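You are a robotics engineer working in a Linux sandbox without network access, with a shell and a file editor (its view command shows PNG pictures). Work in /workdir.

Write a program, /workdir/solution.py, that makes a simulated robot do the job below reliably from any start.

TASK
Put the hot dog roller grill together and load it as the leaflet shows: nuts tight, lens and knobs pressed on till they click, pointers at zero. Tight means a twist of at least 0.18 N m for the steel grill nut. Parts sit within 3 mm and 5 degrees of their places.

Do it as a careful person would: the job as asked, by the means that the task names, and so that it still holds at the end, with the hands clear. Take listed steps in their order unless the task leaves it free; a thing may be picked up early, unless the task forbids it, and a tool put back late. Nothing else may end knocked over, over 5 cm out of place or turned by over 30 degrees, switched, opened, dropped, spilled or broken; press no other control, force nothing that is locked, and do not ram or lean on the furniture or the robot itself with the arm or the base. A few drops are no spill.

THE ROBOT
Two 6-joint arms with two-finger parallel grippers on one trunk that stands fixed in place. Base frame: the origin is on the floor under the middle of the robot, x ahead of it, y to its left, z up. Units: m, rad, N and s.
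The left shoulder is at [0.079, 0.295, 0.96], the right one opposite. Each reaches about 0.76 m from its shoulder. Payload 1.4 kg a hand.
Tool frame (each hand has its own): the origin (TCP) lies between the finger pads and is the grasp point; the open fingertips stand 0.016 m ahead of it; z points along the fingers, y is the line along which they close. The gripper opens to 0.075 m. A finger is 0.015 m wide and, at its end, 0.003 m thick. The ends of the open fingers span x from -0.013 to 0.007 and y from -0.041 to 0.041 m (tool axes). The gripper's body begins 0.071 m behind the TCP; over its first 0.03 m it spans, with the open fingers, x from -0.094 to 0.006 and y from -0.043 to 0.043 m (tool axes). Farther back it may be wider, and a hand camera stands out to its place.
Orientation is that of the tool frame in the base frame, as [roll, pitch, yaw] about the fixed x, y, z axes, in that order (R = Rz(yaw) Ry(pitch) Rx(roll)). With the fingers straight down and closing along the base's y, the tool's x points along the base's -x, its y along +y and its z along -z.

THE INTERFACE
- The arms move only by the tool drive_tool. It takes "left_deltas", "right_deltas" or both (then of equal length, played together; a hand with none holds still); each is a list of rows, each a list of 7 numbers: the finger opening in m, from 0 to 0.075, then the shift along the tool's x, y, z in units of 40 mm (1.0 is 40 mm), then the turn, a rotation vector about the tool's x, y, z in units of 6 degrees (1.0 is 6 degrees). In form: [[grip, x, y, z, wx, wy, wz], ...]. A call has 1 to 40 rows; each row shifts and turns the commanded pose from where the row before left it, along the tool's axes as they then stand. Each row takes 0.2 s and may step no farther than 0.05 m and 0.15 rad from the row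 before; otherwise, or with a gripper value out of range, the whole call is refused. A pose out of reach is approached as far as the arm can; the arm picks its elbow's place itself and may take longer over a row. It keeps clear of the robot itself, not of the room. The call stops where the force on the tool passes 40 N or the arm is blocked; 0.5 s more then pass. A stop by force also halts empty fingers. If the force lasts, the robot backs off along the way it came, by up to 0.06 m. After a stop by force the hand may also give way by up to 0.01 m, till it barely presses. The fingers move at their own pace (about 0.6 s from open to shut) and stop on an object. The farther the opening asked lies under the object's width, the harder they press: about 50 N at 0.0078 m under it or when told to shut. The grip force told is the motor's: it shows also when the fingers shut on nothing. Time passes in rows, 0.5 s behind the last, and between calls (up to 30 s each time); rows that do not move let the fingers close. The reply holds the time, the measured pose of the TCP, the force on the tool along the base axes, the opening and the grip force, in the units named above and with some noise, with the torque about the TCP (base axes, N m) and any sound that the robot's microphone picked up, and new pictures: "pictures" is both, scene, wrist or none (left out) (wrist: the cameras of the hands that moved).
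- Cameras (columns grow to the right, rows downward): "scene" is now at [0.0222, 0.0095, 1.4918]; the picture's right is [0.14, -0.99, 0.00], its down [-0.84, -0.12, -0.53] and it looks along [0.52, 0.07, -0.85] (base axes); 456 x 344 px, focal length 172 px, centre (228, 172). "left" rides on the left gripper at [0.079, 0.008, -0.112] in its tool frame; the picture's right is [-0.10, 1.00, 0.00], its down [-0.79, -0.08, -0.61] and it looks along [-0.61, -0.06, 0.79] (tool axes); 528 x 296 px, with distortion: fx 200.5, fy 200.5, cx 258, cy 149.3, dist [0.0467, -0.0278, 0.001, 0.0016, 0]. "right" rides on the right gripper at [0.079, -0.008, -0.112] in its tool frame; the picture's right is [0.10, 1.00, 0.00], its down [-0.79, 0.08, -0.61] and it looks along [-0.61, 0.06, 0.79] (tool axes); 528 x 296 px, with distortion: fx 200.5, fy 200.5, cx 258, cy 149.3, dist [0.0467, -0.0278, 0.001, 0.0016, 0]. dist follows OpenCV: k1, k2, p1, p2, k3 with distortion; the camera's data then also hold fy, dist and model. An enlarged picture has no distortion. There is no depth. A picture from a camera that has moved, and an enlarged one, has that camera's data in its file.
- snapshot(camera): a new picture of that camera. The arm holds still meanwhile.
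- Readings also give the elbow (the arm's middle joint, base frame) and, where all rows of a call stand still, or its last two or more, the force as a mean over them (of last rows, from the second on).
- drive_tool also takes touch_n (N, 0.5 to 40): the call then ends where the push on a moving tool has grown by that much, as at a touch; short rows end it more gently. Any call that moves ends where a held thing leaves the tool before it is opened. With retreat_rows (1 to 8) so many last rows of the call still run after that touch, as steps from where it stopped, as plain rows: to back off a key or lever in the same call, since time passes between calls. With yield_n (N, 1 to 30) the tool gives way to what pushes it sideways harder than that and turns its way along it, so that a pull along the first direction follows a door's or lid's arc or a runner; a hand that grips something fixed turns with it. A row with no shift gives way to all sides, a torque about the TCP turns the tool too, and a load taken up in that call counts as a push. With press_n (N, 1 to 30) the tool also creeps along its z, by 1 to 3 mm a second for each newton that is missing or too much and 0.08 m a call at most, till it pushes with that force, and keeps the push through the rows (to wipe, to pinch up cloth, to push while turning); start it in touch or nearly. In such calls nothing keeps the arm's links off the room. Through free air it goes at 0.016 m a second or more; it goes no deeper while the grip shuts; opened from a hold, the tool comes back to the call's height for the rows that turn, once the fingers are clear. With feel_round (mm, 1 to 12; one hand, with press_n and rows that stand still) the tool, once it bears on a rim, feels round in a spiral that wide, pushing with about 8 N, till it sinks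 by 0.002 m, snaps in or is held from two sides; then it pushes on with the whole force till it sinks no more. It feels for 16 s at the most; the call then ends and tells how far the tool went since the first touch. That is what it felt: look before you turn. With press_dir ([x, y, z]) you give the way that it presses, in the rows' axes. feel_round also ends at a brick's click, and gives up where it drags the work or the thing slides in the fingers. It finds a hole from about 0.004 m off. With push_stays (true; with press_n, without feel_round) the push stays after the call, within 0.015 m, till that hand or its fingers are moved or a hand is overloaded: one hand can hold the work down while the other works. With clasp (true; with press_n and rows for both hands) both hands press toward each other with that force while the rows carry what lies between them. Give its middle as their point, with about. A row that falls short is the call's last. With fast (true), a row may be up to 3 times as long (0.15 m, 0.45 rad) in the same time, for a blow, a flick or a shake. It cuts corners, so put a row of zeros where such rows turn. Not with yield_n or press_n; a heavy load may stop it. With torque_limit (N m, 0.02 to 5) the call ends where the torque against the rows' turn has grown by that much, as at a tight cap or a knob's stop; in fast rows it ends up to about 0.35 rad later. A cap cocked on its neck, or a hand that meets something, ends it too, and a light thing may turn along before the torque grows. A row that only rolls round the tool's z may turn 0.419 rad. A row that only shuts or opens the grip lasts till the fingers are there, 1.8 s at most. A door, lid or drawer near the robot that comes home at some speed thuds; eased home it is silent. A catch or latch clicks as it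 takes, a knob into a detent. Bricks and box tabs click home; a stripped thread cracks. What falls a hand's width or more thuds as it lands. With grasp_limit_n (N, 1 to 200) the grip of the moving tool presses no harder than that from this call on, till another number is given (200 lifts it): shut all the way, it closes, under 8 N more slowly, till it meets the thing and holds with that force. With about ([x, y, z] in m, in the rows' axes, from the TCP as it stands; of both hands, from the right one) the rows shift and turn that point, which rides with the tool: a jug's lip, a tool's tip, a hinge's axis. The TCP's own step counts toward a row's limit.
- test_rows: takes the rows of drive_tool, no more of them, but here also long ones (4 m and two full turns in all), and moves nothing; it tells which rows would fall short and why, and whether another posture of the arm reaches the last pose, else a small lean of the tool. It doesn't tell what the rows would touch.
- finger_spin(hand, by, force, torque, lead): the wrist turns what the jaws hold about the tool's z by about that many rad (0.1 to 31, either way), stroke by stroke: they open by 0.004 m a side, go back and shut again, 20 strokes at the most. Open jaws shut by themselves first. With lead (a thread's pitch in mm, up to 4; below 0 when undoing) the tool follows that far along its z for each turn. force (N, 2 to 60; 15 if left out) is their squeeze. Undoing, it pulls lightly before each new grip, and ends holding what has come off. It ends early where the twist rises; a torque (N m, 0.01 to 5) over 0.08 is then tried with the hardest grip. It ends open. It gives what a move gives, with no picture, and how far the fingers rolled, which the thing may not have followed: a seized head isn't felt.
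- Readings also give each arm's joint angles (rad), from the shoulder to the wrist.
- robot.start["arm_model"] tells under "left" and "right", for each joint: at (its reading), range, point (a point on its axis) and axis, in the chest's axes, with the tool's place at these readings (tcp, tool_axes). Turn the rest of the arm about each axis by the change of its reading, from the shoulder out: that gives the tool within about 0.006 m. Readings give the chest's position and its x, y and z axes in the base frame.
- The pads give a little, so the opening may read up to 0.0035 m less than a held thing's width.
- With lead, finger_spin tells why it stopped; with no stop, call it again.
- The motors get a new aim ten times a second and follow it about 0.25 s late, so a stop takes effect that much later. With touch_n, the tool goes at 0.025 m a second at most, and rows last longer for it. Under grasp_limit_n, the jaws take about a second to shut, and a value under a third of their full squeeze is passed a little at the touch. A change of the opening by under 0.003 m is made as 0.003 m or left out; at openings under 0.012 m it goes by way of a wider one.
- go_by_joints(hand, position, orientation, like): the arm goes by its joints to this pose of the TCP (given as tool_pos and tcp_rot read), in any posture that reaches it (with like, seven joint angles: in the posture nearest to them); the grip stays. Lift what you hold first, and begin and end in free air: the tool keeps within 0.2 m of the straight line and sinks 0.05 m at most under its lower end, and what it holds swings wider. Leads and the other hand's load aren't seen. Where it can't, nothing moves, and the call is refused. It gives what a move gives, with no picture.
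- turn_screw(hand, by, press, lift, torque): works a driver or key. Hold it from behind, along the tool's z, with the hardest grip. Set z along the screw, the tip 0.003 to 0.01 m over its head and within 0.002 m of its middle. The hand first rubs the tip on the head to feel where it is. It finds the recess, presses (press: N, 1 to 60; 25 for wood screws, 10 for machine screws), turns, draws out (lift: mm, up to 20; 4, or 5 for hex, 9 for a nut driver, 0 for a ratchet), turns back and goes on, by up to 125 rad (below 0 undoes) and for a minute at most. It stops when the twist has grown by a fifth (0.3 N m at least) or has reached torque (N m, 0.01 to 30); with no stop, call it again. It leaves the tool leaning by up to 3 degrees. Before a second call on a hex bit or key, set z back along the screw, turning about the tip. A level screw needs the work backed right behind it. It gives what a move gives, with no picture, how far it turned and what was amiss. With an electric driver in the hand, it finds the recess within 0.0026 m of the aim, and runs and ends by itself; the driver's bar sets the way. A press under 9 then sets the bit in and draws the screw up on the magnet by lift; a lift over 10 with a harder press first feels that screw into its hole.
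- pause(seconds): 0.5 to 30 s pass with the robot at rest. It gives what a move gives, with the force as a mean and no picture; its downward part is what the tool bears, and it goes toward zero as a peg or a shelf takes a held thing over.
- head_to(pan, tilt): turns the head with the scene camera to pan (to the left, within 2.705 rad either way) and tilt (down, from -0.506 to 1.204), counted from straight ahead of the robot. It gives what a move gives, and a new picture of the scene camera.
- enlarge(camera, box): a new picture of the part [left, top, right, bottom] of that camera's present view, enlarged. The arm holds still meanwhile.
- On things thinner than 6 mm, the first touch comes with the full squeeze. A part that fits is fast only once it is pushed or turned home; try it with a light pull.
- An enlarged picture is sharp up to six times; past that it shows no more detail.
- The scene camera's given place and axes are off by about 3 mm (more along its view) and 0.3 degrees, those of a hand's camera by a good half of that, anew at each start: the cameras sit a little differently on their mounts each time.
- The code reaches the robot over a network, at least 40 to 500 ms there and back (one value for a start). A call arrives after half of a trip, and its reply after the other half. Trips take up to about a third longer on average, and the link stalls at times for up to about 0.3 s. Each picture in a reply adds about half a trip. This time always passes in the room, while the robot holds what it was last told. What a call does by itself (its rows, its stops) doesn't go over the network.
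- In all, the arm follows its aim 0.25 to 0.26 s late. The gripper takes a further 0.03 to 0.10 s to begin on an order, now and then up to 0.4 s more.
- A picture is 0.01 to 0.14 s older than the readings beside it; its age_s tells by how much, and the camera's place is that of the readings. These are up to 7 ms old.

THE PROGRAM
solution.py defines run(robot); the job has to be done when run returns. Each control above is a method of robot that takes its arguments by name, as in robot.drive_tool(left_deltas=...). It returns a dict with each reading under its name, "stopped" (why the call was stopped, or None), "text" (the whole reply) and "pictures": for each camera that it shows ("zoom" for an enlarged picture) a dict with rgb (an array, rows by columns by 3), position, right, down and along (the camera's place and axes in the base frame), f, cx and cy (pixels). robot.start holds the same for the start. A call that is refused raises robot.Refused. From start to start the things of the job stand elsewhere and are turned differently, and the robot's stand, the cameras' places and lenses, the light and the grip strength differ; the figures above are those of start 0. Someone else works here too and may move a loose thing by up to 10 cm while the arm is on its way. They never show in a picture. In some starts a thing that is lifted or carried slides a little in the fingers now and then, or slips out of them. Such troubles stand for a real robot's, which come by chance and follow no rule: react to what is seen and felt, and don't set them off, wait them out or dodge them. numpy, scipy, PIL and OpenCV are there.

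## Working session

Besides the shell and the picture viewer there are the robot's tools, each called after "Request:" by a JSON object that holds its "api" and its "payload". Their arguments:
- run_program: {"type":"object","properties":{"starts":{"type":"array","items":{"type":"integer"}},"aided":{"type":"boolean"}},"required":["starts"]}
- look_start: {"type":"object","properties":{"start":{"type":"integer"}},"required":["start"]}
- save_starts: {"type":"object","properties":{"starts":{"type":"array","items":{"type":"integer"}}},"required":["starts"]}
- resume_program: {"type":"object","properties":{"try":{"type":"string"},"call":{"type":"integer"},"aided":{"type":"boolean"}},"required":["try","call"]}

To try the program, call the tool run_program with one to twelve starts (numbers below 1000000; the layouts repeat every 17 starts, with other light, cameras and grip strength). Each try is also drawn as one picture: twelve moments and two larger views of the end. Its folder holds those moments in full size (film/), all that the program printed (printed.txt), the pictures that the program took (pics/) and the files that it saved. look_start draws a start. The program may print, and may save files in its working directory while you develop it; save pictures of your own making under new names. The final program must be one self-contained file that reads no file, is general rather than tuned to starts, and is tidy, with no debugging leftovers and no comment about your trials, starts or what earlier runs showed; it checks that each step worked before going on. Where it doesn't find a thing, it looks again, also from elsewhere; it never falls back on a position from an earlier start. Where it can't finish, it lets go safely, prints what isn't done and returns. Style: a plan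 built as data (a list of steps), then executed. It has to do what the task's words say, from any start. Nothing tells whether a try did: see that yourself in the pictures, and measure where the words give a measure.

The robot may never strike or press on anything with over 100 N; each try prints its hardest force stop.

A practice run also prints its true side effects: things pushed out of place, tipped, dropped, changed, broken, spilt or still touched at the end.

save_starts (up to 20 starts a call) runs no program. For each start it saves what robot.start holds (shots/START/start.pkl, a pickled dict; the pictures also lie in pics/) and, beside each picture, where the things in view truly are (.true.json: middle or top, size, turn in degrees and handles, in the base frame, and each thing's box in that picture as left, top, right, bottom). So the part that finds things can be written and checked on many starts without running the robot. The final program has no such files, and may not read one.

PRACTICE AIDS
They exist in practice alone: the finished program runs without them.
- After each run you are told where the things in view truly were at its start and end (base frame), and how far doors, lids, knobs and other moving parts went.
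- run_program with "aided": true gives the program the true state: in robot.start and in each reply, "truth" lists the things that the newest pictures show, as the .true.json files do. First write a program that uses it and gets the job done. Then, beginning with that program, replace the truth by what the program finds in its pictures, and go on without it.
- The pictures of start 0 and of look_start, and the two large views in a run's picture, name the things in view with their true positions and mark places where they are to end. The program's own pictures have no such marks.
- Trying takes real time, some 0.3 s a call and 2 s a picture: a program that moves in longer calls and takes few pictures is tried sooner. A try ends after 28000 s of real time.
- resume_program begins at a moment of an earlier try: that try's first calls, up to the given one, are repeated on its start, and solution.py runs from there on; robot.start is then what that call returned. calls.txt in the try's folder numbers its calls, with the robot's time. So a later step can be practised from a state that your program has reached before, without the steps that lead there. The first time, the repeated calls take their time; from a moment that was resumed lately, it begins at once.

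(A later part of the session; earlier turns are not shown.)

```bash
cd /workdir && ls && wc -l src/* exp/rec.py exp/common.py exp/e13.py && cat mk.sh mklib.sh pm.sh && cat exp/common.py exp/e13.py
```

```text
armerr.pkl
armerr.py
armfit.py
armfit2.py
armfit3.py
armfit4.py
ba0.py
chk.py
dbg.py
dev.py
exp
feas.py
fitgrill.py
fitparts.py
gp.pkl
lf.py
lf2.py
lf3.py
lf4.py
lib.py
lib_old.py
mk.sh
mklib.sh
mock.py
mock2.py
mock_more.py
models0.py
models1.py
mont.py
obs.py
panfit.py
panfit2.py
pano.py
pano2.py
pf.py
pics
pm.sh
rel.py
rep.py
runs
sf.py
shots
solution.py
src
src_ctx3
src_ctx4
src_ctx5
src_ctx6
src_ctx7
src_ctx8
start0
survey_dev.py
t1.py
t2.py
topview.py
track.py
v
   107 src/a_geom.py
   128 src/b_shape.py
   177 src/c_kit.py
   218 src/d_vision.py
    78 src/e_kinematics.py
   180 src/f_kinds.py
   234 src/g_arm.py
    70 src/h_head.py
   383 src/i_scene.py
   584 src/j_job.py
    40 src/k_plan.py
    43 src/kin0.py
    75 exp/rec.py
    85 exp/common.py
     3 exp/e13.py
  2405 total
sh mklib.sh; cat lib.py exp/rec.py exp/common.py exp/$1.py > solution.py; python3 -c "import ast;ast.parse(open('solution.py').read())"
cat src/[a-y]_*.py > lib.py
# parallel mock
export OMP_NUM_THREADS=1 OPENBLAS_NUM_THREADS=1; sh mklib.sh; echo "$@" | tr ' ' '\n' | timeout 560 xargs -P2 -n1 python3 mock.py 2>&1 | sort -n
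def which(robot):
    import glob
    for f in glob.glob('/workdir/shots/*/start.pkl'):
        s=pickle.load(open(f,'rb'))
        if norm(np.subtract(s['left_tool_pos'],robot.start['left_tool_pos']))+norm(s['pictures']['scene']['position']-np.array(robot.start['pictures']['scene']['position']))<0.0015: return int(f.split('/')[-2])
def snap(job,arm,name,pts):
    v=arm.view(pts); cv2.imwrite(f'z_{LOG[0].n:04d}_{name}.jpg',v.rgb[:,:,::-1]); return v
def hsnap(job,name,pts):
    v=job.head.view(pts); cv2.imwrite(f'z_{LOG[0].n:04d}_{name}.jpg',v.rgb[:,:,::-1]); return v
def traced(cls,name,before=None,after=None):
    f=getattr(cls,name)
    def g(self,*a,**k):
        if before: log(N(),'>>',name,before(self,*a,**k))
        r=f(self,*a,**k)
        if after: log(N(),'<<',name,after(self,r,*a,**k))
        return r
    setattr(cls,name,g)
def tilt(T): return np.arccos(-T[2,2])/DEG
traced(Job,'pick',lambda j,g,*a:f'{g.thing.kind.name} {g.arm.side} cost {g.cost:.1f} hold {F(g.hold[:3,3]*1e3,0)} tilt {tilt(g.hold):.0f} lean {lean(g.tool):.0f} '+show(j,g.thing.T))
traced(Job,'pull',lambda j,p:f'{p.thing.kind.name} {p.arm.side} cost {p.cost:.1f} tilt {tilt(p.start):.0f} push {p.push} '+show(j,p.thing.T)+' way '+F(p.way*1e3,0)+' to '+show(j,p.end),lambda j,r,p:show(j,p.thing.T))
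traced(Job,'relay',lambda j,r:f'{r.first.thing.kind.name} {r.first.arm.side}->{r.second.arm.side} cost {r.cost:.1f} to '+show(j,r.tool@inv(r.first.hold)))
traced(Job,'find_again',lambda j,t:f'{t.kind.name} '+show(j,t.T))
traced(Job,'lower',None,lambda j,r,arm,*a:f'{r} '+show(j,arm.load()))
traced(Job,'recover',lambda j,**k:k)
_check=Job.check
def check(self,arm,thing,home):
    LAST['fit']=None
    try: return _check(self,arm,thing,home)
    finally:
        fit=LAST['fit']
        if fit is not None and LAST['shape'] is thing.kind.shape:
            sc=self.screens(arm,[thing]); prior,views,cov=LAST['prior'],LAST['views'],LAST['cov']
            for i,(v,cam) in enumerate(views): overlay(v,thing.kind.shape,fit.T,sc,f'{LOG[0].n:04d}_check{i} {fit.share:.2f}')
            log(N(),'<< check',thing.kind.name,f'share {fit.share:.2f} n {fit.count} off',F(offset(prior,fit.T)*U),'sd',F(np.sqrt(np.diag(fit.covariance))*U,2))
            keep=[(v.__dict__.pop('maps'),v.__dict__.update(maps={})) for v,c in views]
            pickle.dump((thing.kind.name,prior,cov,[({k:x for k,x in v.__dict__.items() if k not in('image','screens')},[(sh.__dict__,T,m) for sh,T,m in v.screens]) for v,c in views],self.scene.grill,[(t.kind.name,t.T) for t in self.scene.things if t is not thing],arm.tool(),arm.width),open(f'chk_{LOG[0].n:04d}.pkl','wb'))
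Job.check=check
_over=Job.overview
def overview(self):
    try: return _over(self)
    finally: fit=LAST['fit']; log(N(),'OVER',f'share {fit.share:.2f} n {fit.count} off',F(offset(LAST['prior'],fit.T)*U))
Job.overview=overview
_follow=Arm.follow
def follow(self,o,poses,*a,**k):
    r=_follow(self,o,poses,*a,**k); log(N(),'  fo',self.side[0],len(poses),'miss',F(r*U),'F',F(self.force),'M',F(self.moment,2),f'w {self.width*1e3:.1f} f {self.squeeze:.0f} t {LOG[0].t:.0f}'); return r
Arm.follow=follow
_tw=Arm.twist_about
def tw(self,p): r=_tw(self,p); log(N(),f'  twist {r:.2f} yaw {heading(self.tool())/DEG:.1f}'); return r
Arm.twist_about=tw
traced(Job,'lay_aside',lambda j,*a,**k:'')
traced(Job,'wring',lambda j,*a:'',lambda j,r,*a:r)
traced(Job,'press',lambda j,*a:'')
traced(Job,'sight',None,lambda j,r,k,*a:f'{k.name} '+(show(j,r.T) if r else 'none'))
_print=print
def print(*a,**k):
    if k: return _print(*a,**k)
    _print(N(),*a); log(N(),'!!',*a)
def go(job,steps):
    fails=0
    try:
        for step in steps:
            checkpoint(job,step.name.replace(' ','_')); log(N(),'== STEP',step.name,f't {LOG[0].t:.0f} cpu {time.process_time():.0f}')
            try: job.carry_out(step)
            except Trouble as e:
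                print('GAVE UP',step.name,e); fails+=1
                if fails>1 or any(a.held for a in job.arms): break
                for t in job.scene.things:
                    if t.astray: t.astray,t.placed=False,True
    finally:
        job.withdraw(); checkpoint(job,'end'); hsnap(job,'end',padded(H(job,0,0,60)[:3,3],0.16)); print(f'END t {LOG[0].t:.0f} cpu {time.process_time():.0f}')
_pointing=pointing
def pointing(kind,view,T):
    r=_pointing(kind,view,T)
    if kind is KNOB:
        log(N(),f'  pointing {heading(r)/DEG:.1f}')
        c=view.project(apply(T,(0,0,.022))); s=norm(view.project(apply(T,(0.016,0,.022)))-c)+norm(view.project(apply(T,(0,0.016,.022)))-c)
        im=view.rgb[:,:,::-1].copy()
        for u,v in view.project(apply(T@r,[(x,0,.022) for x in (0,.013,.015)])): cv2.circle(im,(int(round(u)),int(round(v))),1,(0,255,0),-1)
        im=im[max(int(c[1]-s),0):max(int(c[1]+s),1),max(int(c[0]-s),0):max(int(c[0]+s),1)]
        if im.size: cv2.imwrite(f'p_{LOG[0].n:04d}.jpg',im)
    return r
_realign=Arm.realign
def realign(self):
    a=offset(self.reading,self.aim)*U; was=self.adrift; t=LOG[0].t; _realign(self); log(N(),' REALIGN',self.side[0],was,self.adrift,F(a),'->',F(offset(self.reading,self.aim)*U),f'{LOG[0].t-t:.1f}s')
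Arm.realign=realign
def run(robot):
    robot=Rec(robot); job=begin(robot); job.survey(); sc=job.scene
    say([sum(t.kind is k for t in sc.things) for k in KINDS]); go(job,make_plan())
```

```bash
cd /workdir && cat exp/rec.py
```

```text
import pickle, time, os
np.set_printoptions(precision=2,suppress=True,linewidth=200)
U=np.array([1e3]*3+[57.3]*3)
LOG=[]
def log(*a):
    with open('trace.txt','a') as f: print(*a,file=f)
def F(v,d=1): return '['+' '.join(f'{x:.{d}f}' for x in np.ravel(v))+']'
class Rec:
    def __init__(s,robot):
        s.r=robot; s.start=robot.start; s.Refused=robot.Refused; s.f=open('log.pkl','wb'); s.n=0; s.dump('start',{},robot.start); s.t=0; s.job=None; s.base=0; LOG.append(s)
    def dump(s,name,k,r):
        d={a:b for a,b in r.items() if a!='pictures'}
        d['pictures']={c:{a:b for a,b in p.items() if a!='rgb'} for c,p in r.get('pictures',{}).items()}
        pickle.dump((s.n,name,k,d),s.f); s.f.flush()
    def __getattr__(s,name):
        if name.startswith('__'): raise AttributeError(name)
        def call(**k):
            r=getattr(s.r,name)(**k); s.n+=1; s.dump(name,k,r); s.t=r.get('t',s.t)
            if r.get('stopped'): log(f'#{s.n} STOPPED',r['stopped'])
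            if r.get('heard'): log(f'#{s.n} HEARD',r['heard'])
            return r
        return call
def N(): return f'#{LOG[0].n}'
def overlay(view,shape,T,screens,name):
    im=cv2.resize(view.rgb[:,:,::-1],None,fx=1.5,fy=1.5,interpolation=cv2.INTER_CUBIC)
    P=view.visible(shape,T,screens,5)[0]
    for u,v in (view.project(apply(T,P))+0.5)*1.5-0.5: cv2.circle(im,(int(round(u*4)),int(round(v*4))),3,(0,255,0),-1,cv2.LINE_AA,2)
    cv2.putText(im,name,(3,14),0,.5,(255,255,0),1); cv2.imwrite(f'o_{name.split()[0]}.jpg',im,[cv2.IMWRITE_JPEG_QUALITY,88])
def shape_name(shape): return 'grill' if shape is GRILL else next((k.name.split()[-1] for k in KINDS if k.shape is shape),'fingers')
_locate=locate
LAST={}
def locate(shape,prior,cov,views,screens=(),**k):
    fit=_locate(shape,prior,cov,views,screens,**k); LAST.update(shape=shape,cov=cov,fit=fit,prior=prior,T=fit.T.copy(),views=[(v,v.camera.copy()) for v in views]); return fit
_observe=Arm.observe
def observe(self,shape,place,views,slack,screens=(),*a,**k):
    tool=self.tool(); t0=time.process_time(); r=_observe(self,shape,place,views,slack,screens,*a,**k); fit=LAST['fit']
    name=f'{LOG[0].n:04d}_{shape_name(shape)}'
    for i,(v,cam) in enumerate(LAST['views']):
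        keep=v.camera; v.camera=cam; overlay(v,shape,LAST['T'],screens,name+'b'*i+f' {fit.share:.2f}'); v.camera=keep
    log(N(),'SEE',self.side[0],shape_name(shape),'ok' if r else 'FAIL',f'share {fit.share:.2f} n {fit.count} off',F(offset(LAST['prior'],LAST['T'])*U),'sd',F(np.sqrt(np.diag(fit.covariance))*U,2),'tool',F(offset(tool,self.tool())*U),f'{time.process_time()-t0:.1f}s')
    return r
Arm.observe=observe
_move=Arm.move
def move(self,T,*a,**k):
    way=offset(self.tool(),T); r=_move(self,T,*a,**k)
    log(N(),'  mv',self.side[0],'way',F((way*U)[:3],0),'miss',F(offset(self.tool(),T)*U),'lead',F((self.lead*U)[:3],0),'F',F(self.force),'M',F(self.moment,2),f'w {self.width*1e3:.1f}'+(' push '+F(k['push']) if 'push' in k else ''))
    return r
Arm.move=move
_swing=Arm.swing
def swing(self,path,*a,**k):
    _swing(self,path,*a,**k); log(N(),' swing',self.side[0],'q',F(self.q/DEG,0),'miss',F(offset(self.reading,self.aim)*U),f't {LOG[0].t:.0f}')
Arm.swing=swing
_jaws=Arm.jaws
def jaws(self,o,**k):
    tool=self.tool(); _jaws(self,o,**k); log(N(),' jaws',self.side[0],f'{o*1e3:.1f} -> {self.width*1e3:.1f} f {self.reply[self.side+"_gripper_force"]:.0f} moved',F(offset(tool,self.tool())*U),'F',F(self.force))
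Arm.jaws=jaws
def H(job,x,y,z,yaw=0): return job.scene.grill@at(x*MM,y*MM,z*MM)@turn(EZ,yaw*DEG)
def show(job,T): L=inv(job.scene.grill)@T; return F(L[:3,3]*1e3)+f' yaw {heading(L)/DEG:.1f}'
def say(*a): print(*a); log(N(),'==',*a)
def dump_state(job,name):
    pickle.dump(dict(grill=job.scene.grill,leaflet=job.scene.leaflet,fixtures=[(next((k.name for k in KINDS if k.stand is s),None),T) for s,T in job.scene.fixtures[2:]],things=[(t.kind.name,t.T,t.doubt,t.placed,t.astray) for t in job.scene.things],fix=job.head.fix,
        arms=[dict({k:getattr(a,k) for k in ('x','P','aim','q','lash','lead','opening','grip','calibrated','mount','reading')},held=job.scene.things.index(a.held) if a.held else None) for a in job.arms]),open(name,'wb'))

def checkpoint(job,name): dump_state(job,f'state_{LOG[0].n+getattr(LOG[0],"base",0)}_{name}.pkl')
def restore(robot,path):
    st=pickle.load(open(path,'rb')); now=robot.start; s0=int(path.split('_start')[1].split('/')[0]); robot.base=int(path.split('state_')[1].split('_')[0])
    first=pickle.load(open(os.path.dirname(path)+'/first.pkl','rb')); robot.start=first; job=Job(robot); robot.start=now
    K={k.name:k for k in KINDS}; sc=job.scene=Scene(st['grill'],st['leaflet']); sc.fixtures+=[(K[n].stand,T) for n,T in st['fixtures']]; sc.things=[Thing(K[n],*r) for n,*r in st['things']]
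    job.head.fix=st['fix']; job.head.wide.camera=job.head.wide.camera@st['fix']
    for a,d in zip(job.arms,st['arms']):
        held=d.pop('held'); a.__dict__.update(d); a.held=None if held is None else sc.things[held]
        x,P=a.x.copy(),a.P.copy(); a.note(now); a.x,a.P=x,P
    pickle.dump(first,open('first.pkl','wb')); return job
def begin(robot):
    pickle.dump(robot.start,open('first.pkl','wb')); return Job(robot)
```

```bash
cd /workdir && sed -n 1,300p src/j_job.py
```

```text
# ---------------------------------------------------------------- looking for things with the head

class Lookout:
    """Builds the scene from the head's pictures, and keeps it up to date."""

    def __init__(self, robot):
        self.robot, self.head, self.scene = robot, Head(robot), None
        self.arms = [Arm(robot, side) for side in SIDES]

    def travel(self, arm, q):
        """Swing an arm to the given joint angles, with the other one out of its way."""
        for other in self.arms:
            if other is not arm and not other.held and min(norm(other.q - PARKED), norm(other.q - RAISED)) > 0.2:
                other.swing(route(self.scene, other, PARKED), 0.035)
        arm.swing(route(self.scene, arm, q), 0.025 if arm.held else 0.035)

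    def bulk(self):
        """The parts of the robot, as screens for the head's views."""
        return [(shape, np.eye(4), 0.008) for shape in (CHEST, *[arm.shape() for arm in self.arms])]

    def head_screens(self):
        placed = [(thing.kind.shape, thing.T) for thing in self.scene.things if thing.placed]
        return [(shape, T, 0.002) for shape, T in self.scene.solids()[:2] + placed] + self.bulk()

    def clear_view(self, points):
        """Take the arms out of the head's way."""
        for arm in self.arms:
            postures = arm.q, PARKED, RAISED
            hidden = [arm_shape(arm.side, q).hides(self.head.wide.camera[:3, 3], points, 0.01).mean() for q in postures]
            best = np.argmin(np.add(hidden, (0, 0.01, 0.02)))
            if best:
                self.travel(arm, postures[best])

    def panorama(self):
        self.clear_view(self.scene.spots()[::37])
        return stitch(self.head.tiles(self.scene.leaflet), self.scene.leaflet, (-0.42, 0.24), (-0.6, 0.6))

    def survey(self):
        """Find the grill and all the parts."""
        for arm in self.arms:
            arm.swing([PARKED], 0.035)
        grill = self.head.find_grill()
        self.scene = Scene(grill, self.head.find_leaflet(grill))
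        view, screens = self.panorama(), self.head_screens()
        for kind in KINDS:
            for T in search(kind, view, self.scene.spots(), screens, kind.count):
                self.scene.things.append(Thing(kind, T, resting(kind, T, 2.5, 1.5)))
                self.scene.fixtures += [(kind.stand, level(T, T[2, 3]))] if kind.stand else []

    def sight(self, kind, view, spots, screens):
        """Add to the scene a thing of the kind that a view shows at one of the spots. Returns it, or None."""
        stands = [place for shape, place in self.scene.fixtures if shape is kind.stand]
        for T in search(kind, view, spots, screens, 1, stands):
            thing = Thing(kind, T, resting(kind, T, 3, 2))
            if stands and not any(in_row(T, place) for place in stands):
                ray = T[:3, 3] - view.camera[:3, 3]
                lower = ray * (kind.lying() - kind.rest * MM) / ray[2]
                thing.T = shifted(T, lower * (self.scene.room(thing, shifted(T, lower)[None], MM)[0] > 0))
                thing.doubt += spread((0, 0, 2), (0, 2, 0), T)
                thing.doubt[:3, :3] += 0.3 * np.outer(lower, lower)
            self.scene.things.append(thing)
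            return thing
        return None

    def find_again(self, thing):
        """Look for a thing near where it was, and return it. If it isn't there, it is lost until a wider search."""
        scene, middle = self.scene, level(thing.T, TABLE_Z)[:3, 3]
        self.clear_view(padded(middle, 0.1))
        scene.things.remove(thing)
        scene.mistakes += [thing.T] * (thing.misses > 2)
        spots = scene.spots()
        found = self.sight(thing.kind, self.head.view(padded(middle, 0.2)), spots[norm(spots - middle) < 0.15],
                           self.head_screens())
        if found and norm(offset(thing.T, found.T)[:2]) < 0.008:
            found.misses = thing.misses
        return found

    def overview(self):
        """The head's view of the grill, with its camera set right by the grill's edges."""
        grill = self.scene.grill
        view = self.head.view(padded(apply(grill, np.concatenate(GRILL.corners)), 0.01))
        view.screens = self.bulk()
        parts = [(thing.kind.shape, thing.T, MM) for thing in self.scene.things if thing.placed]
        fit = locate(GRILL, grill, spread(2, 0.3), [view], parts, enough=0.45)
        if fit.share < 0.25 and fit.count > 60:
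            raise Trouble("the grill isn't where it was")
        view.camera = grill @ inv(fit.T) @ view.camera
        return view

    def follow_grill(self):
        """Find the grill again, if it has been moved."""
        try:
            self.overview()
        except Trouble:
            grill = self.scene.grill
            self.clear_view(padded(grill[:3, 3], 0.15))
            view = self.head.view(padded(grill[:3, 3], 0.25))
            fit = locate(GRILL, grill, spread((50, 50, 0.5), (0.1, 0.1, 8)), [view], self.bulk(), samples=12000)
            if fit.share > 0.35:
                self.scene.move_grill(level(fit.T, TABLE_Z))


# ---------------------------------------------------------------- handling things

class Hands(Lookout):
    """Takes things up and puts them down, guided by the hands' cameras."""

    # Where to aim at each try to seat a part: mm along and across the camera's view.
    SEEKING = (0, 0), (0, 0), (1.2, 0), (-1.2, 0), (0, 1.2), (0, -1.2), (2.4, 0), (-2.4, 0)

    def __init__(self, robot):
        super().__init__(robot)
        self.thing = None  # the one that is being fetched or carried

    def travel_to(self, arm, tool):
        self.travel(arm, arm.solve(tool)[0])

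    def hover(self, arm, target, tilt, roll, far):
        """Point the open hand at a target from about so far, tilted away from the shoulder and rolled (degrees)."""
        toward = np.arctan2(*(target - shoulder(arm.side))[1::-1])
        more, back = grid(np.arange(0, 31, 5), np.arange(0, 0.3, 0.03))
        tools = (at(*target) @ turn(EZ, toward) @ FINGERS_DOWN @ turn(EY, -(tilt + more) * DEG)
                 @ turn(EZ, roll * DEG) @ at(z=-far - back))
        q, room = arm.solve(tools)
        able = (room > 0.01) & (self.scene.clearance(arm, q, 0.075, 0.05) > 0.045)
        if able.any():
            arm.opening = 0.075
            self.travel(arm, q[np.where(able, more / 200 + back, np.inf).argmin()])

    # -- looking with the hands

    def screens(self, arm, but=()):
        """All that may hide something from a hand's camera, except for the given things and shapes."""
        near = [(hand_shape(arm.width), arm.tool())] + ([(arm.held.kind.shape, arm.load())] if arm.held else [])
        return ([(shape, T, 2 * MM) for shape, T in near if shape not in but]
                + [(shape, T, 0.5 * MM) for shape, T in self.scene.solids([arm.held, *but]) if shape not in but])

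    def see_grill(self, arm, view, **search):
        fit = arm.observe(GRILL, lambda x: self.scene.grill, [view], spread(0.1, 0.03), self.screens(arm, [GRILL]),
                          0.35, **search)
        if not fit:
            self.overview()
        return fit

    def calibrate(self, arm):
        """Learn where the hand's camera sits, and how the arm's readings differ from its true pose."""
        if arm.calibrated:
            return
        target, fits = apply(self.scene.grill, (-0.02, 0, 0.05)), []
        for stance in ((25, 0, 0.22), (40, 60, 0.15), (25, -60, 0.15)):
            self.hover(arm, target, *stance)
            if not any(fits):
                view = arm.view(apply(arm.tool(), finger_points(arm.width)[:70]), 2)
                arm.observe(finger_outlines(arm.width), arm.tool, [view], spread(0.3, 0.2))
                self.see_grill(arm, arm.view(padded(target, 0.25)), samples=5000)
            fits.append(self.see_grill(arm, arm.view(apply(self.scene.grill, np.concatenate(GRILL.corners)))))
        if not any(fits):
            raise Trouble(f"the {arm.side} hand's camera doesn't make out the grill")
        arm.calibrated = True

    def see_thing(self, arm, thing):
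        kind = thing.kind
        view = arm.view(padded(apply(thing.T, kind.shape.surface()), 0.012))
        fit = arm.observe(kind.shape, lambda x: thing.T, [view], thing.doubt, self.screens(arm, [thing]),
                          kind.plain - 0.05 * thing.misses)
        if not fit:
            thing.misses += 1
            raise Trouble(f"the {kind.name} isn't where it was")
        thing.T = fit.T @ pointing(kind, view, fit.T)

    def see_held(self, arm, view=None):
        """Look how the load sits in the fingers, where it may have slid."""
        kind = arm.held.kind
        view = view or arm.view(padded(apply(arm.load(), kind.shape.surface()), 0.008))
        screens = [screen for screen in self.screens(arm) if screen[0] is not kind.shape]
        for slide in (1, 2.5, 7):
            arm.P[arm.GRIP, arm.GRIP] += spread((2, 0, 2), (0, 2.5 if kind.period else 1.5, 0)) * slide ** 2
            if arm.observe(kind.shape, arm.load, [view], spread(0.05, 0.03), screens, kind.plain, enough=0.9):
                arm.grip = arm.grip @ pointing(kind, view, arm.load())
                return
        arm.set_grip(arm.in_hand(), spread(2, 2))
        raise Trouble(f"the {kind.name} doesn't show in the fingers as it should")

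    def see_from_above(self, arm):
        """Let the head tell where the load is along its length, which the hand's camera sees end on."""
        along = np.r_[0.0015 * arm.in_hand()[:3, 0], 0, 0, 0]
        arm.P[arm.GRIP, arm.GRIP] += np.outer(along, along)
        arm.observe(arm.held.kind.shape, arm.load, [self.overview()], spread(0.6, 0.4), riding=False)

    def aim_at(self, arm, goal):
        """Look at the load and at the grill around its goal."""
        view = arm.view(padded(apply(np.array([arm.load(), goal]), arm.held.kind.shape.surface()), 0.025))
        self.see_held(arm, view)
        self.see_grill(arm, view)

    def find(self, kind):
        """The loose things of a kind. If none is known, the head searches the table, and then the hands do."""
        scene = self.scene
        if not scene.loose(kind):
            self.sight(kind, self.panorama(), scene.spots(), self.head_screens())
        for (y, x), arm in itertools.product(itertools.product((0.12, 0.36), (-0.25, -0.02)), self.arms):
            if not scene.loose(kind):
                target = apply(scene.leaflet, (x, SIDES[arm.side] * y, 0))
                self.calibrate(arm)
                self.hover(arm, target, 15, 0, 0.25)
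                view, spots = arm.view(padded(target, 0.18)), scene.spots()
                self.sight(kind, view, spots[view.holds(view.project(spots), 20)], self.screens(arm))
        if not scene.loose(kind):
            raise Trouble(f"no {kind.name} is to be seen")
        return scene.loose(kind)

    # -- getting hold of a thing

    def fetch(self, kind, home):
        """Get a thing of the kind into a hand that can put it at home. Returns that arm."""
        for done in range(10):
            plan = plan_fetch(self.scene, self.arms, self.find(kind), home, 2 * done)
            if not plan:
                self.thing = self.scene.loose(kind)[0]
                self.thing.misses += 2
                break
            arms = [plan.first.arm, plan.second.arm] if isinstance(plan, Relay) else [plan.arm]
            if all(arm.calibrated for arm in arms):
                with suppress(Replan):
                    {Grasp: self.pick, Relay: self.relay, Pull: self.pull}[type(plan)](plan)
            for arm in arms:
                self.calibrate(arm)
            if arms[-1].held:
                return arms[-1]
        raise Trouble(f"no hand gets hold of the {kind.name}")

    def approach(self, arm, thing, tool, opening):
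        """Bring the hand over a pose on a thing and look. Returns that pose as the thing truly lies."""
        self.thing, on_thing, arm.opening = thing, inv(thing.T) @ tool, opening
        self.travel_to(arm, arm.above(tool, 0.045))
        self.see_thing(arm, thing)
        change, tool = offset(tool, thing.T @ on_thing), thing.T @ on_thing
        spoilt = norm(change[:3]) > 0.015 or norm(change[3:]) > 15 * DEG or arm.solve(tool)[1] < 3 * MM
        if spoilt and not any(other.held for other in self.arms):
            raise Replan(f"the {thing.kind.name} lies otherwise")
        return tool

    def pull(self, pull):
        arm, thing = pull.arm, pull.thing
        start, before = self.approach(arm, thing, pull.start, 0), thing.T
        arm.settle(arm.above(start, 0.016), 1.5, 3, 2, 3)
        arm.settle(start, 2.5, 2, 3, 2)
        for share in (0.33, 0.67, 1):
            miss = arm.move(shifted(start, share * pull.way), 0.005, push=-pull.push * EZ)
            arm.correct(miss * (1, 1, 1, 0, 0, 0), 0.5)
        arm.move(shifted(start, pull.way), 0.005)
        arm.relax()
        arm.move(shifted(arm.tool(), 0.03 * EZ - 0.004 * unit(pull.way)))
        thing.T = pull.end
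        found = self.find_again(thing)
        if found and norm(offset(before, found.T)[:3]) < norm(offset(before, pull.end)[:3]) / 4:
            self.scene.vain_pulls.append(start)

    def take_hold(self, grasp):
        """Shut the fingers on a thing where it lies."""
        arm, thing, kind = grasp.arm, grasp.thing, grasp.thing.kind
        opening = self.scene.opening_for(arm, arm.solve(grasp.tool)[0], thing) if thing.astray else thing.opening() * MM
        tool = self.approach(arm, thing, grasp.tool, opening)
        arm.correct(arm.move(arm.above(tool, 0.02)))
        for higher in (0, 0.0025):
            arm.settle(shifted(tool, higher * EZ), 1.5, 1.2, 1.0, 3 if thing.astray else 5)
            miss = offset(np.eye(4), inv(tool) @ arm.tool()) * (1, 0, 1, 0, 1, 0)
            if norm(miss[:3]) > 0.006 + higher:
                raise Trouble(f"the fingers don't get down to the {kind.name}")
            arm.jaws(0, grasp_limit_n=kind.squeeze)
            if arm.width < (kind.width + 3) * MM:
                break
            arm.jaws(opening)
        if not arm.grips(kind):
            thing.misses += 2
            raise Trouble(f"the fingers missed the {kind.name}")
        arm.held, arm.sounds = thing, ""
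        arm.set_grip(inv(grasp.hold @ nudged(np.eye(4), miss)), spread((1, 0.6, 1), (1.5, 2, 1.5)))

    def pick(self, grasp, giver=None):
        """Take a thing up from where it lies, or from the other hand."""
        arm, thing = grasp.arm, grasp.thing
        self.take_hold(grasp)
        if giver:
            self.release(giver)
            self.travel(giver, PARKED)
        arm.lead, height = np.zeros(6), 0.035 + thing.astray * thing.kind.entry * MM / 2
        arm.move(arm.above(arm.tool(), height), 0.008)
        thing.astray = thing.fast = False
        self.see_held(arm)

    def relay(self, relay):
        giver, thing = relay.first.arm, relay.first.thing
        self.pick(relay.first)
        if not relay.in_air:
            return self.set_down(giver, relay.tool @ inv(relay.first.hold))
        self.travel_to(giver, relay.tool)
        self.see_held(giver)
        thing.doubt = spread(3, 1.5)
        with self.scene.supposing(thing, giver.load(), giver.shape()):
```

```bash
cd /workdir && sed -n 301,590p src/j_job.py; cat src/k_plan.py
```

```text
            grasp = plan_grasp(self.scene, thing, relay.second)
            if not grasp:
                raise Trouble(f"the other hand can't take the {thing.kind.name} over")
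            self.pick(grasp, giver)

    # -- putting it down

    def goal_for(self, arm, home):
        """Among the load's poses at home that look alike, the best for the arm; None if it reaches none."""
        tool, cost = rate_drops(self.scene, arm, arm.held, home, inv(arm.in_hand())[None], least=1, brushing=20)
        return nearest_twin(arm.held.kind, home, tool[0] @ arm.in_hand()) if np.isfinite(cost[0]) else None

    def set_down(self, arm, place):
        def over(height):
            return arm.above(place @ inv(arm.in_hand()), height * MM)

        thing = arm.held
        self.travel_to(arm, over(35))
        with suppress(Trouble):
            self.see_held(arm)
        arm.settle(over(24), 1.5, 3, 1.5, 2)
        self.lower(arm, over, 22, 0)
        self.release(arm)
        thing.T = level(thing.T, place[2, 3])
        thing.doubt = resting(thing.kind, thing.T, 3, 2)

    def lay_aside(self, arm, for_good=False):
        """Put the load back where it lay, or else on a free place nearby."""
        thing = arm.held
        places = [thing.T] if thing.T[2, 3] < TABLE_Z + 0.03 else []
        if for_good or not thing.kind.stand:
            free = self.scene.places(thing, arm.load()[:, 3])
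            places += list(free[np.argsort(norm(offset(arm.load(), free) * np.repeat((1, 0.05), 3)))[:800:4]])
        for place in places:
            goal = self.goal_for(arm, place)
            if goal is not None:
                return self.set_down(arm, goal)

    def seat(self, arm, home):
        """Bring the load over its home and let it down there."""
        thing, kind, goal = arm.held, arm.held.kind, self.goal_for(arm, home)
        if goal is None:
            raise Trouble(f"the {kind.name} can't be brought to its place as it is held")
        ahead = unit((goal @ inv(arm.in_hand()))[:3, 0] * (1, 1, 0))

        def over(height):
            aside = np.dot(self.SEEKING[thing.blocks % len(self.SEEKING)], [ahead, np.cross(EZ, ahead)])
            aside -= kind.unguided * (aside @ goal[:3, 0]) * goal[:3, 0]
            return shifted(goal, (aside + height * EZ) * MM) @ inv(arm.in_hand())

        self.travel_to(arm, over(kind.entry + 24))
        for _ in range(3):
            self.aim_at(arm, goal)
            arm.correct(arm.move(over(kind.entry + 11)), 0.8)
            arm.settle(over(kind.entry + 5), 1.5, 2.5, 0.8, 3)
            self.aim_at(arm, goal)
            if kind.unguided or kind is GUARD:
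                self.see_from_above(arm)
            arm.settle(over(kind.entry + 3), 0.7, 2.5, 0.5)
            if norm(offset(arm.tool(), over(0))[:2]) < 2.5 * MM:
                if not kind.entry or self.lower(arm, over, kind.entry, kind.proud):
                    thing.fast = arm.heard_snap()
                    return
                thing.blocks += 1
            arm.move(over(kind.entry + 22), 0.008)
        raise Trouble(f"the {kind.name} doesn't go into its place")

    def lower(self, arm, over, height, floor):
        """Let the load down to the floor height in steps, pushing a little where it lags. False if it is blocked."""
        push, moment = 0, arm.moment
        while push < 5 and norm(arm.moment - moment) < 0.35:
            goal = max(height - 7, floor)
            miss = arm.move(over(goal), 0.003, push=-push * EZ)
            height, before = goal - miss[2] / MM, height
            if arm.heard_snap() or height < floor + 1.5 and push > arm.held.kind.weight:
                return True
            push += 1.2 * (before - height < 3 or goal == floor)
        return height < floor + 2.5

    def release(self, arm):
        """Open the fingers as far as there is room, and lift the hand off."""
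        thing = arm.held
        thing.T, arm.held = arm.load(), None
        with suppress(Trouble):
            arm.relax()
        arm.jaws(self.scene.opening_for(arm, arm.q, thing), grasp_limit_n=200)
        arm.move(arm.above(arm.tool(), 0.035), 0.008)

    # -- seeing whether it sits

    def measure(self, thing, home, views, screens):
        """Find in the views where a thing lies that should be at home. Returns the nudge by which it is off."""
        kind, goal = thing.kind, nearest_twin(thing.kind, home, thing.T)
        seated = spread((1.5, 1.5, 0.7), (0.7, 0.7, 1.5)) if kind.period else spread((0.4, 0.4, 2), (1, 1, 0.01))
        for thing.doubt in (seated + kind.unguided * spread((2.5, 0, 0), 0, home), spread((12, 12, 5), 5)):
            fit = locate(kind.shape, goal, thing.doubt, views, screens)
            if fit.share > kind.plain - 0.05 and fit.count > 10:
                thing.T = fit.T @ pointing(kind, views[0], fit.T)
                return offset(goal, thing.T)
        raise Trouble(f"the {kind.name} isn't at its place")

    def check(self, arm, thing, home):
        """Look with the hand and the head whether a thing sits at home."""
        view = arm.view(padded(apply(home, thing.kind.shape.surface()), 0.03))
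        self.see_grill(arm, view)
        miss = self.measure(thing, home, [view, self.overview()], self.screens(arm, [thing]))
        far, askew = norm(miss[:3]) / MM, norm(miss[3:]) / DEG
        if far > (4 if thing.kind is NUT else 2.8) or askew > 4.2:
            raise Trouble(f"the {thing.kind.name} sits {far:.1f} mm and {askew:.1f} degrees off")
        thing.T = nearest_twin(thing.kind, home, thing.T)

    def centre(self, thing, home):
        """Look with the head at both ends of a thing, and slide it along its length until it sits at home."""
        kind = thing.kind
        for _ in range(4):
            self.clear_view(apply(home, kind.shape.surface()))
            screens = [(shape, T, 0.5 * MM) for shape, T in self.scene.solids([thing])]
            miss = self.measure(thing, home, [self.overview()], screens)
            along = miss[:3] @ home[:3, 0] * home[:3, 0]
            if norm(miss[:3] - along) > 3.5 * MM or norm(miss[3:]) > 4.2 * DEG:
                break
            thing.T = shifted(nearest_twin(kind, home, thing.T), along)
            if norm(along) < 1.8 * MM:
                return
            grasp = least(plan_grasp(self.scene, thing, Choice(arm, kind.holds, rate_holds(kind.holds)))
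                          for arm in self.arms if arm.calibrated)
            if grasp:
                self.take_hold(grasp)
                grasp.arm.settle(shifted(grasp.arm.tool(), -along), 0.6, 2.5, 2)
                self.release(grasp.arm)
        raise Trouble(f"the {kind.name} sits {norm(miss[:3]) / MM:.1f} mm off")


# ---------------------------------------------------------------- the steps of the job

class Job(Hands):
    SNAP_PUSHES = 2, 6, 10, 14, 17, 20, 23, 26, 29  # N
    TIGHT = 0.3  # N m over the friction of a free nut; the task asks for 0.18

    def home(self, step):
        return self.scene.grill @ at(*np.multiply(step.place[:3], MM)) @ turn(EZ, step.place[3] * DEG)

    def carry_out(self, step, tries=8):
        """Put a part at the step's place and fasten it, trying again after each mishap."""
        self.thing = None
        for done in range(tries):
            try:
                if not (self.thing and self.thing.placed):
                    self.put(step)
                return getattr(self, step.fasten)(step, self.thing) if step.fasten else None
            except (Trouble, self.robot.Refused) as trouble:
                print(f"{step.name}: {trouble}")
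            with suppress(Trouble, self.robot.Refused):
                self.recover(keep_hold=done % 2 == 0)
        raise Trouble("it went wrong too often")

    def put(self, step):
        """Put a loose part at the step's place."""
        kind, home = step.kind, self.home(step)
        arm = next((arm for arm in self.arms if arm.held), None) or self.fetch(kind, shifted(home, step.drop * MM * EZ))
        thing = arm.held
        self.seat(arm, shifted(home, step.drop * MM * EZ))
        thing.astray = True
        self.release(arm)
        if kind.unguided:
            self.centre(thing, home)
        else:
            self.check(arm, thing, shifted(home, (0 if thing.fast else kind.proud) * MM * EZ))
        thing.placed, thing.astray = True, False

    def tighten(self, step, nut):
        """Screw a nut down, stroke by stroke, until it holds against the twist that makes it tight."""
        nut.T = shifted(self.home(step), MM * EZ)
        arm, tools = max([(arm, plan_strokes(self.scene, arm, nut)) for arm in self.arms], key=lambda p: len(p[1]))
        if len(tools) < 3:
            raise Trouble("no hand can turn the nut")
        self.calibrate(arm)
        arm.opening = 0.05
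        self.travel_to(arm, arm.above(tools[0], 0.03))
        self.see_grill(arm, arm.view(padded(nut.T[:3, 3], 0.07)))
        arm.settle(tools[0], 1.5, 2, 1.5, 3)
        free, stiff = [0.05], False
        for _ in range(8 * 45 // (len(tools) - 1)):
            if stiff and self.wring(arm, nut, self.TIGHT + np.median(free)):
                self.lift_off(arm, 0.05)
                return self.check(arm, nut, self.home(step))
            stiff = not stiff and not self.stroke(arm, nut, tools, free)
            reached = norm(offset(tools, arm.tool())[:, 3:]).argmin()
            miss = arm.follow(0.05, tools[reached::-1])
            arm.correct(miss, 0.4)
            if norm(miss[:3]) > 0.005:
                arm.settle(tools[0], 2, 3, 2, 3)
        raise Trouble("the nut doesn't get tight")

    def stroke(self, arm, nut, tools, free):
        """Give a nut one stroke with a light grip, and note the twist among the free ones. False if it resists."""
        try:
            miss = arm.follow(0, tools[1:], -1.5 * EZ, grasp_limit_n=24, torque_limit=0.15)
        except Trouble:
            return False
        if not arm.grips(NUT):
            raise Trouble("the fingers missed the nut")
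        free.append(arm.twist_about(nut.T[:3, 3]))
        return free[-1] < np.median(free) + 0.1 and norm(miss[:2]) < 0.004

    def wring(self, arm, nut, twist):
        """Turn a nut on in small steps with the hardest grip. True once it has held against the twist."""
        arm.jaws(0, grasp_limit_n=200)
        if not arm.grips(NUT):
            raise Trouble("the fingers missed the nut")
        arm.relax()
        start, felt = inv(nut.T) @ arm.tool(), []
        for angle in np.arange(1, 30) * 1.2 * DEG:
            arm.move(nut.T @ turn(EZ, -angle) @ start)
            felt.append(arm.twist_about(nut.T[:3, 3]))
            if min(felt[-2:]) > twist - 0.05 and felt[-1] > twist:
                return True
            if len(felt) > 6 and max(felt[-4:]) < twist / 2.5:
                break
        return False

    def press(self, step, thing):
        """Press a part onto its post with the shut fingertips until it snaps, unless it has done so as it went on."""
        if thing.fast:
            return
        home, thing.placed, thing.astray = self.home(step), False, True
        top = apply(home, (0, 0, np.concatenate(thing.kind.shape.corners)[:, 2].max() + thing.kind.proud * MM))
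        plan = least(plan_press(self.scene, arm, thing, top) for arm in self.arms)
        if not plan:
            raise Trouble(f"no hand can press the {thing.kind.name} on")
        arm, tool = plan.arm, plan.tool
        self.calibrate(arm)
        arm.opening = 0
        self.travel_to(arm, arm.above(tool, 0.025))
        self.see_grill(arm, arm.view(padded(top, 0.07)))
        arm.settle(arm.above(tool, 0.006), 1, 2.5, 1.5, 4)
        arm.sounds = ""
        for push in self.SNAP_PUSHES:
            miss = arm.move(tool, 0.005, push=-push * EZ)
            if arm.heard_snap() or norm(miss[:2]) > 0.008:
                break
        arm.move(tool, 0.012)
        arm.move(arm.above(tool, 0.035))
        if not arm.heard_snap():
            raise Trouble(f"the {thing.kind.name} hasn't clicked")
        self.check(arm, thing, home)
        thing.placed, thing.astray, thing.fast = True, False, True

    # -- after a mishap

    def lift_off(self, arm, opening):
        """Stop pushing, set the fingers and raise the hand."""
        with suppress(Trouble):
            arm.relax()
        arm.jaws(opening, **{"grasp_limit_n": 200} if opening else {})
        arm.move(arm.above(arm.tool(), 0.035), 0.008)

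    def recover(self, keep_hold):
        """Take the hands clear of the work, and look for what is no longer where it was."""
        for arm in self.arms:
            if arm.held:
                with suppress(Trouble):
                    arm.jaws(0)
                if not arm.grips(arm.held.kind):
                    arm.held.T, arm.held = arm.load(), None
            if arm.tool()[2, 3] < TABLE_Z + 0.15:
                around = not arm.held and arm.width > MM
                self.lift_off(arm, max(arm.opening, arm.width + 0.008 * (arm.squeeze > 1)) if around else 0)
        self.follow_grill()
        thing, holding = self.thing, [arm for arm in self.arms if arm.held]
        if holding and not keep_hold:
            self.lay_aside(holding[0])
        elif not holding and thing in self.scene.things and not thing.placed and (thing.misses or not thing.astray):
            self.find_again(thing)

    def withdraw(self):
        """Set down what the hands still hold, and take them clear."""
        for arm in self.arms if self.scene else ():
            with suppress(Trouble, self.robot.Refused):
                if arm.held:
                    self.lay_aside(arm, for_good=True)
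                self.travel(arm, PARKED)


# ---------------------------------------------------------------- the plan

@dataclass
class Step:
    """Put a part of a kind at a place in the grill's frame (mm, degrees), and fasten it."""
    name: str
    kind: Kind
    place: tuple
    fasten: str = ""  # the method of Job that fastens it
    drop: float = 0  # how far over its place it is aimed at


def make_plan():
    sides = ("left", 1), ("right", -1)
    return [
        Step("drip pan", PAN, (BED_X, 0, DECK_Z, 90)),
        *[Step(f"roller {i + 1}", ROLLER, (x, 0, AXLE_Z, 90)) for i, x in enumerate(SLOT_XS[::-1])],
        *[Step(f"{side} axle cover", COVER, (BED_X, j * STUD_Y, WALL_Z, 0)) for side, j in sides],
        *[Step(f"{side} nut", NUT, (BED_X, j * STUD_Y, WALL_Z + COVER_HEIGHT, 0), "tighten") for side, j in sides],
        Step("lens", LENS, (SHAFT_X, 0, DECK_Z, 0), "press"),
        *[Step(f"{side} knob", KNOB, (SHAFT_X, j * SHAFT_Y, DECK_Z, 0), "press") for side, j in sides],
        Step("splash guard", GUARD, (BRACKET_X, 0, DECK_Z + 2, 90)),
        *[Step(f"wiener {i + 1}", WIENER, (x - 15, 0, 90.7, 90), drop=5) for i, x in enumerate(SLOT_XS[:0:-1])],
    ]


def run(robot):
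    job, plan = Job(robot), make_plan()
    try:
        job.survey()
        while plan:
            job.carry_out(plan[0])
            plan.pop(0)
        print("The grill is put together and loaded.")
    except (Trouble, robot.Refused) as trouble:
        print(f"Stopped: {trouble}. Not done: {', '.join(step.name for step in plan)}.")
    finally:
        job.withdraw()
```

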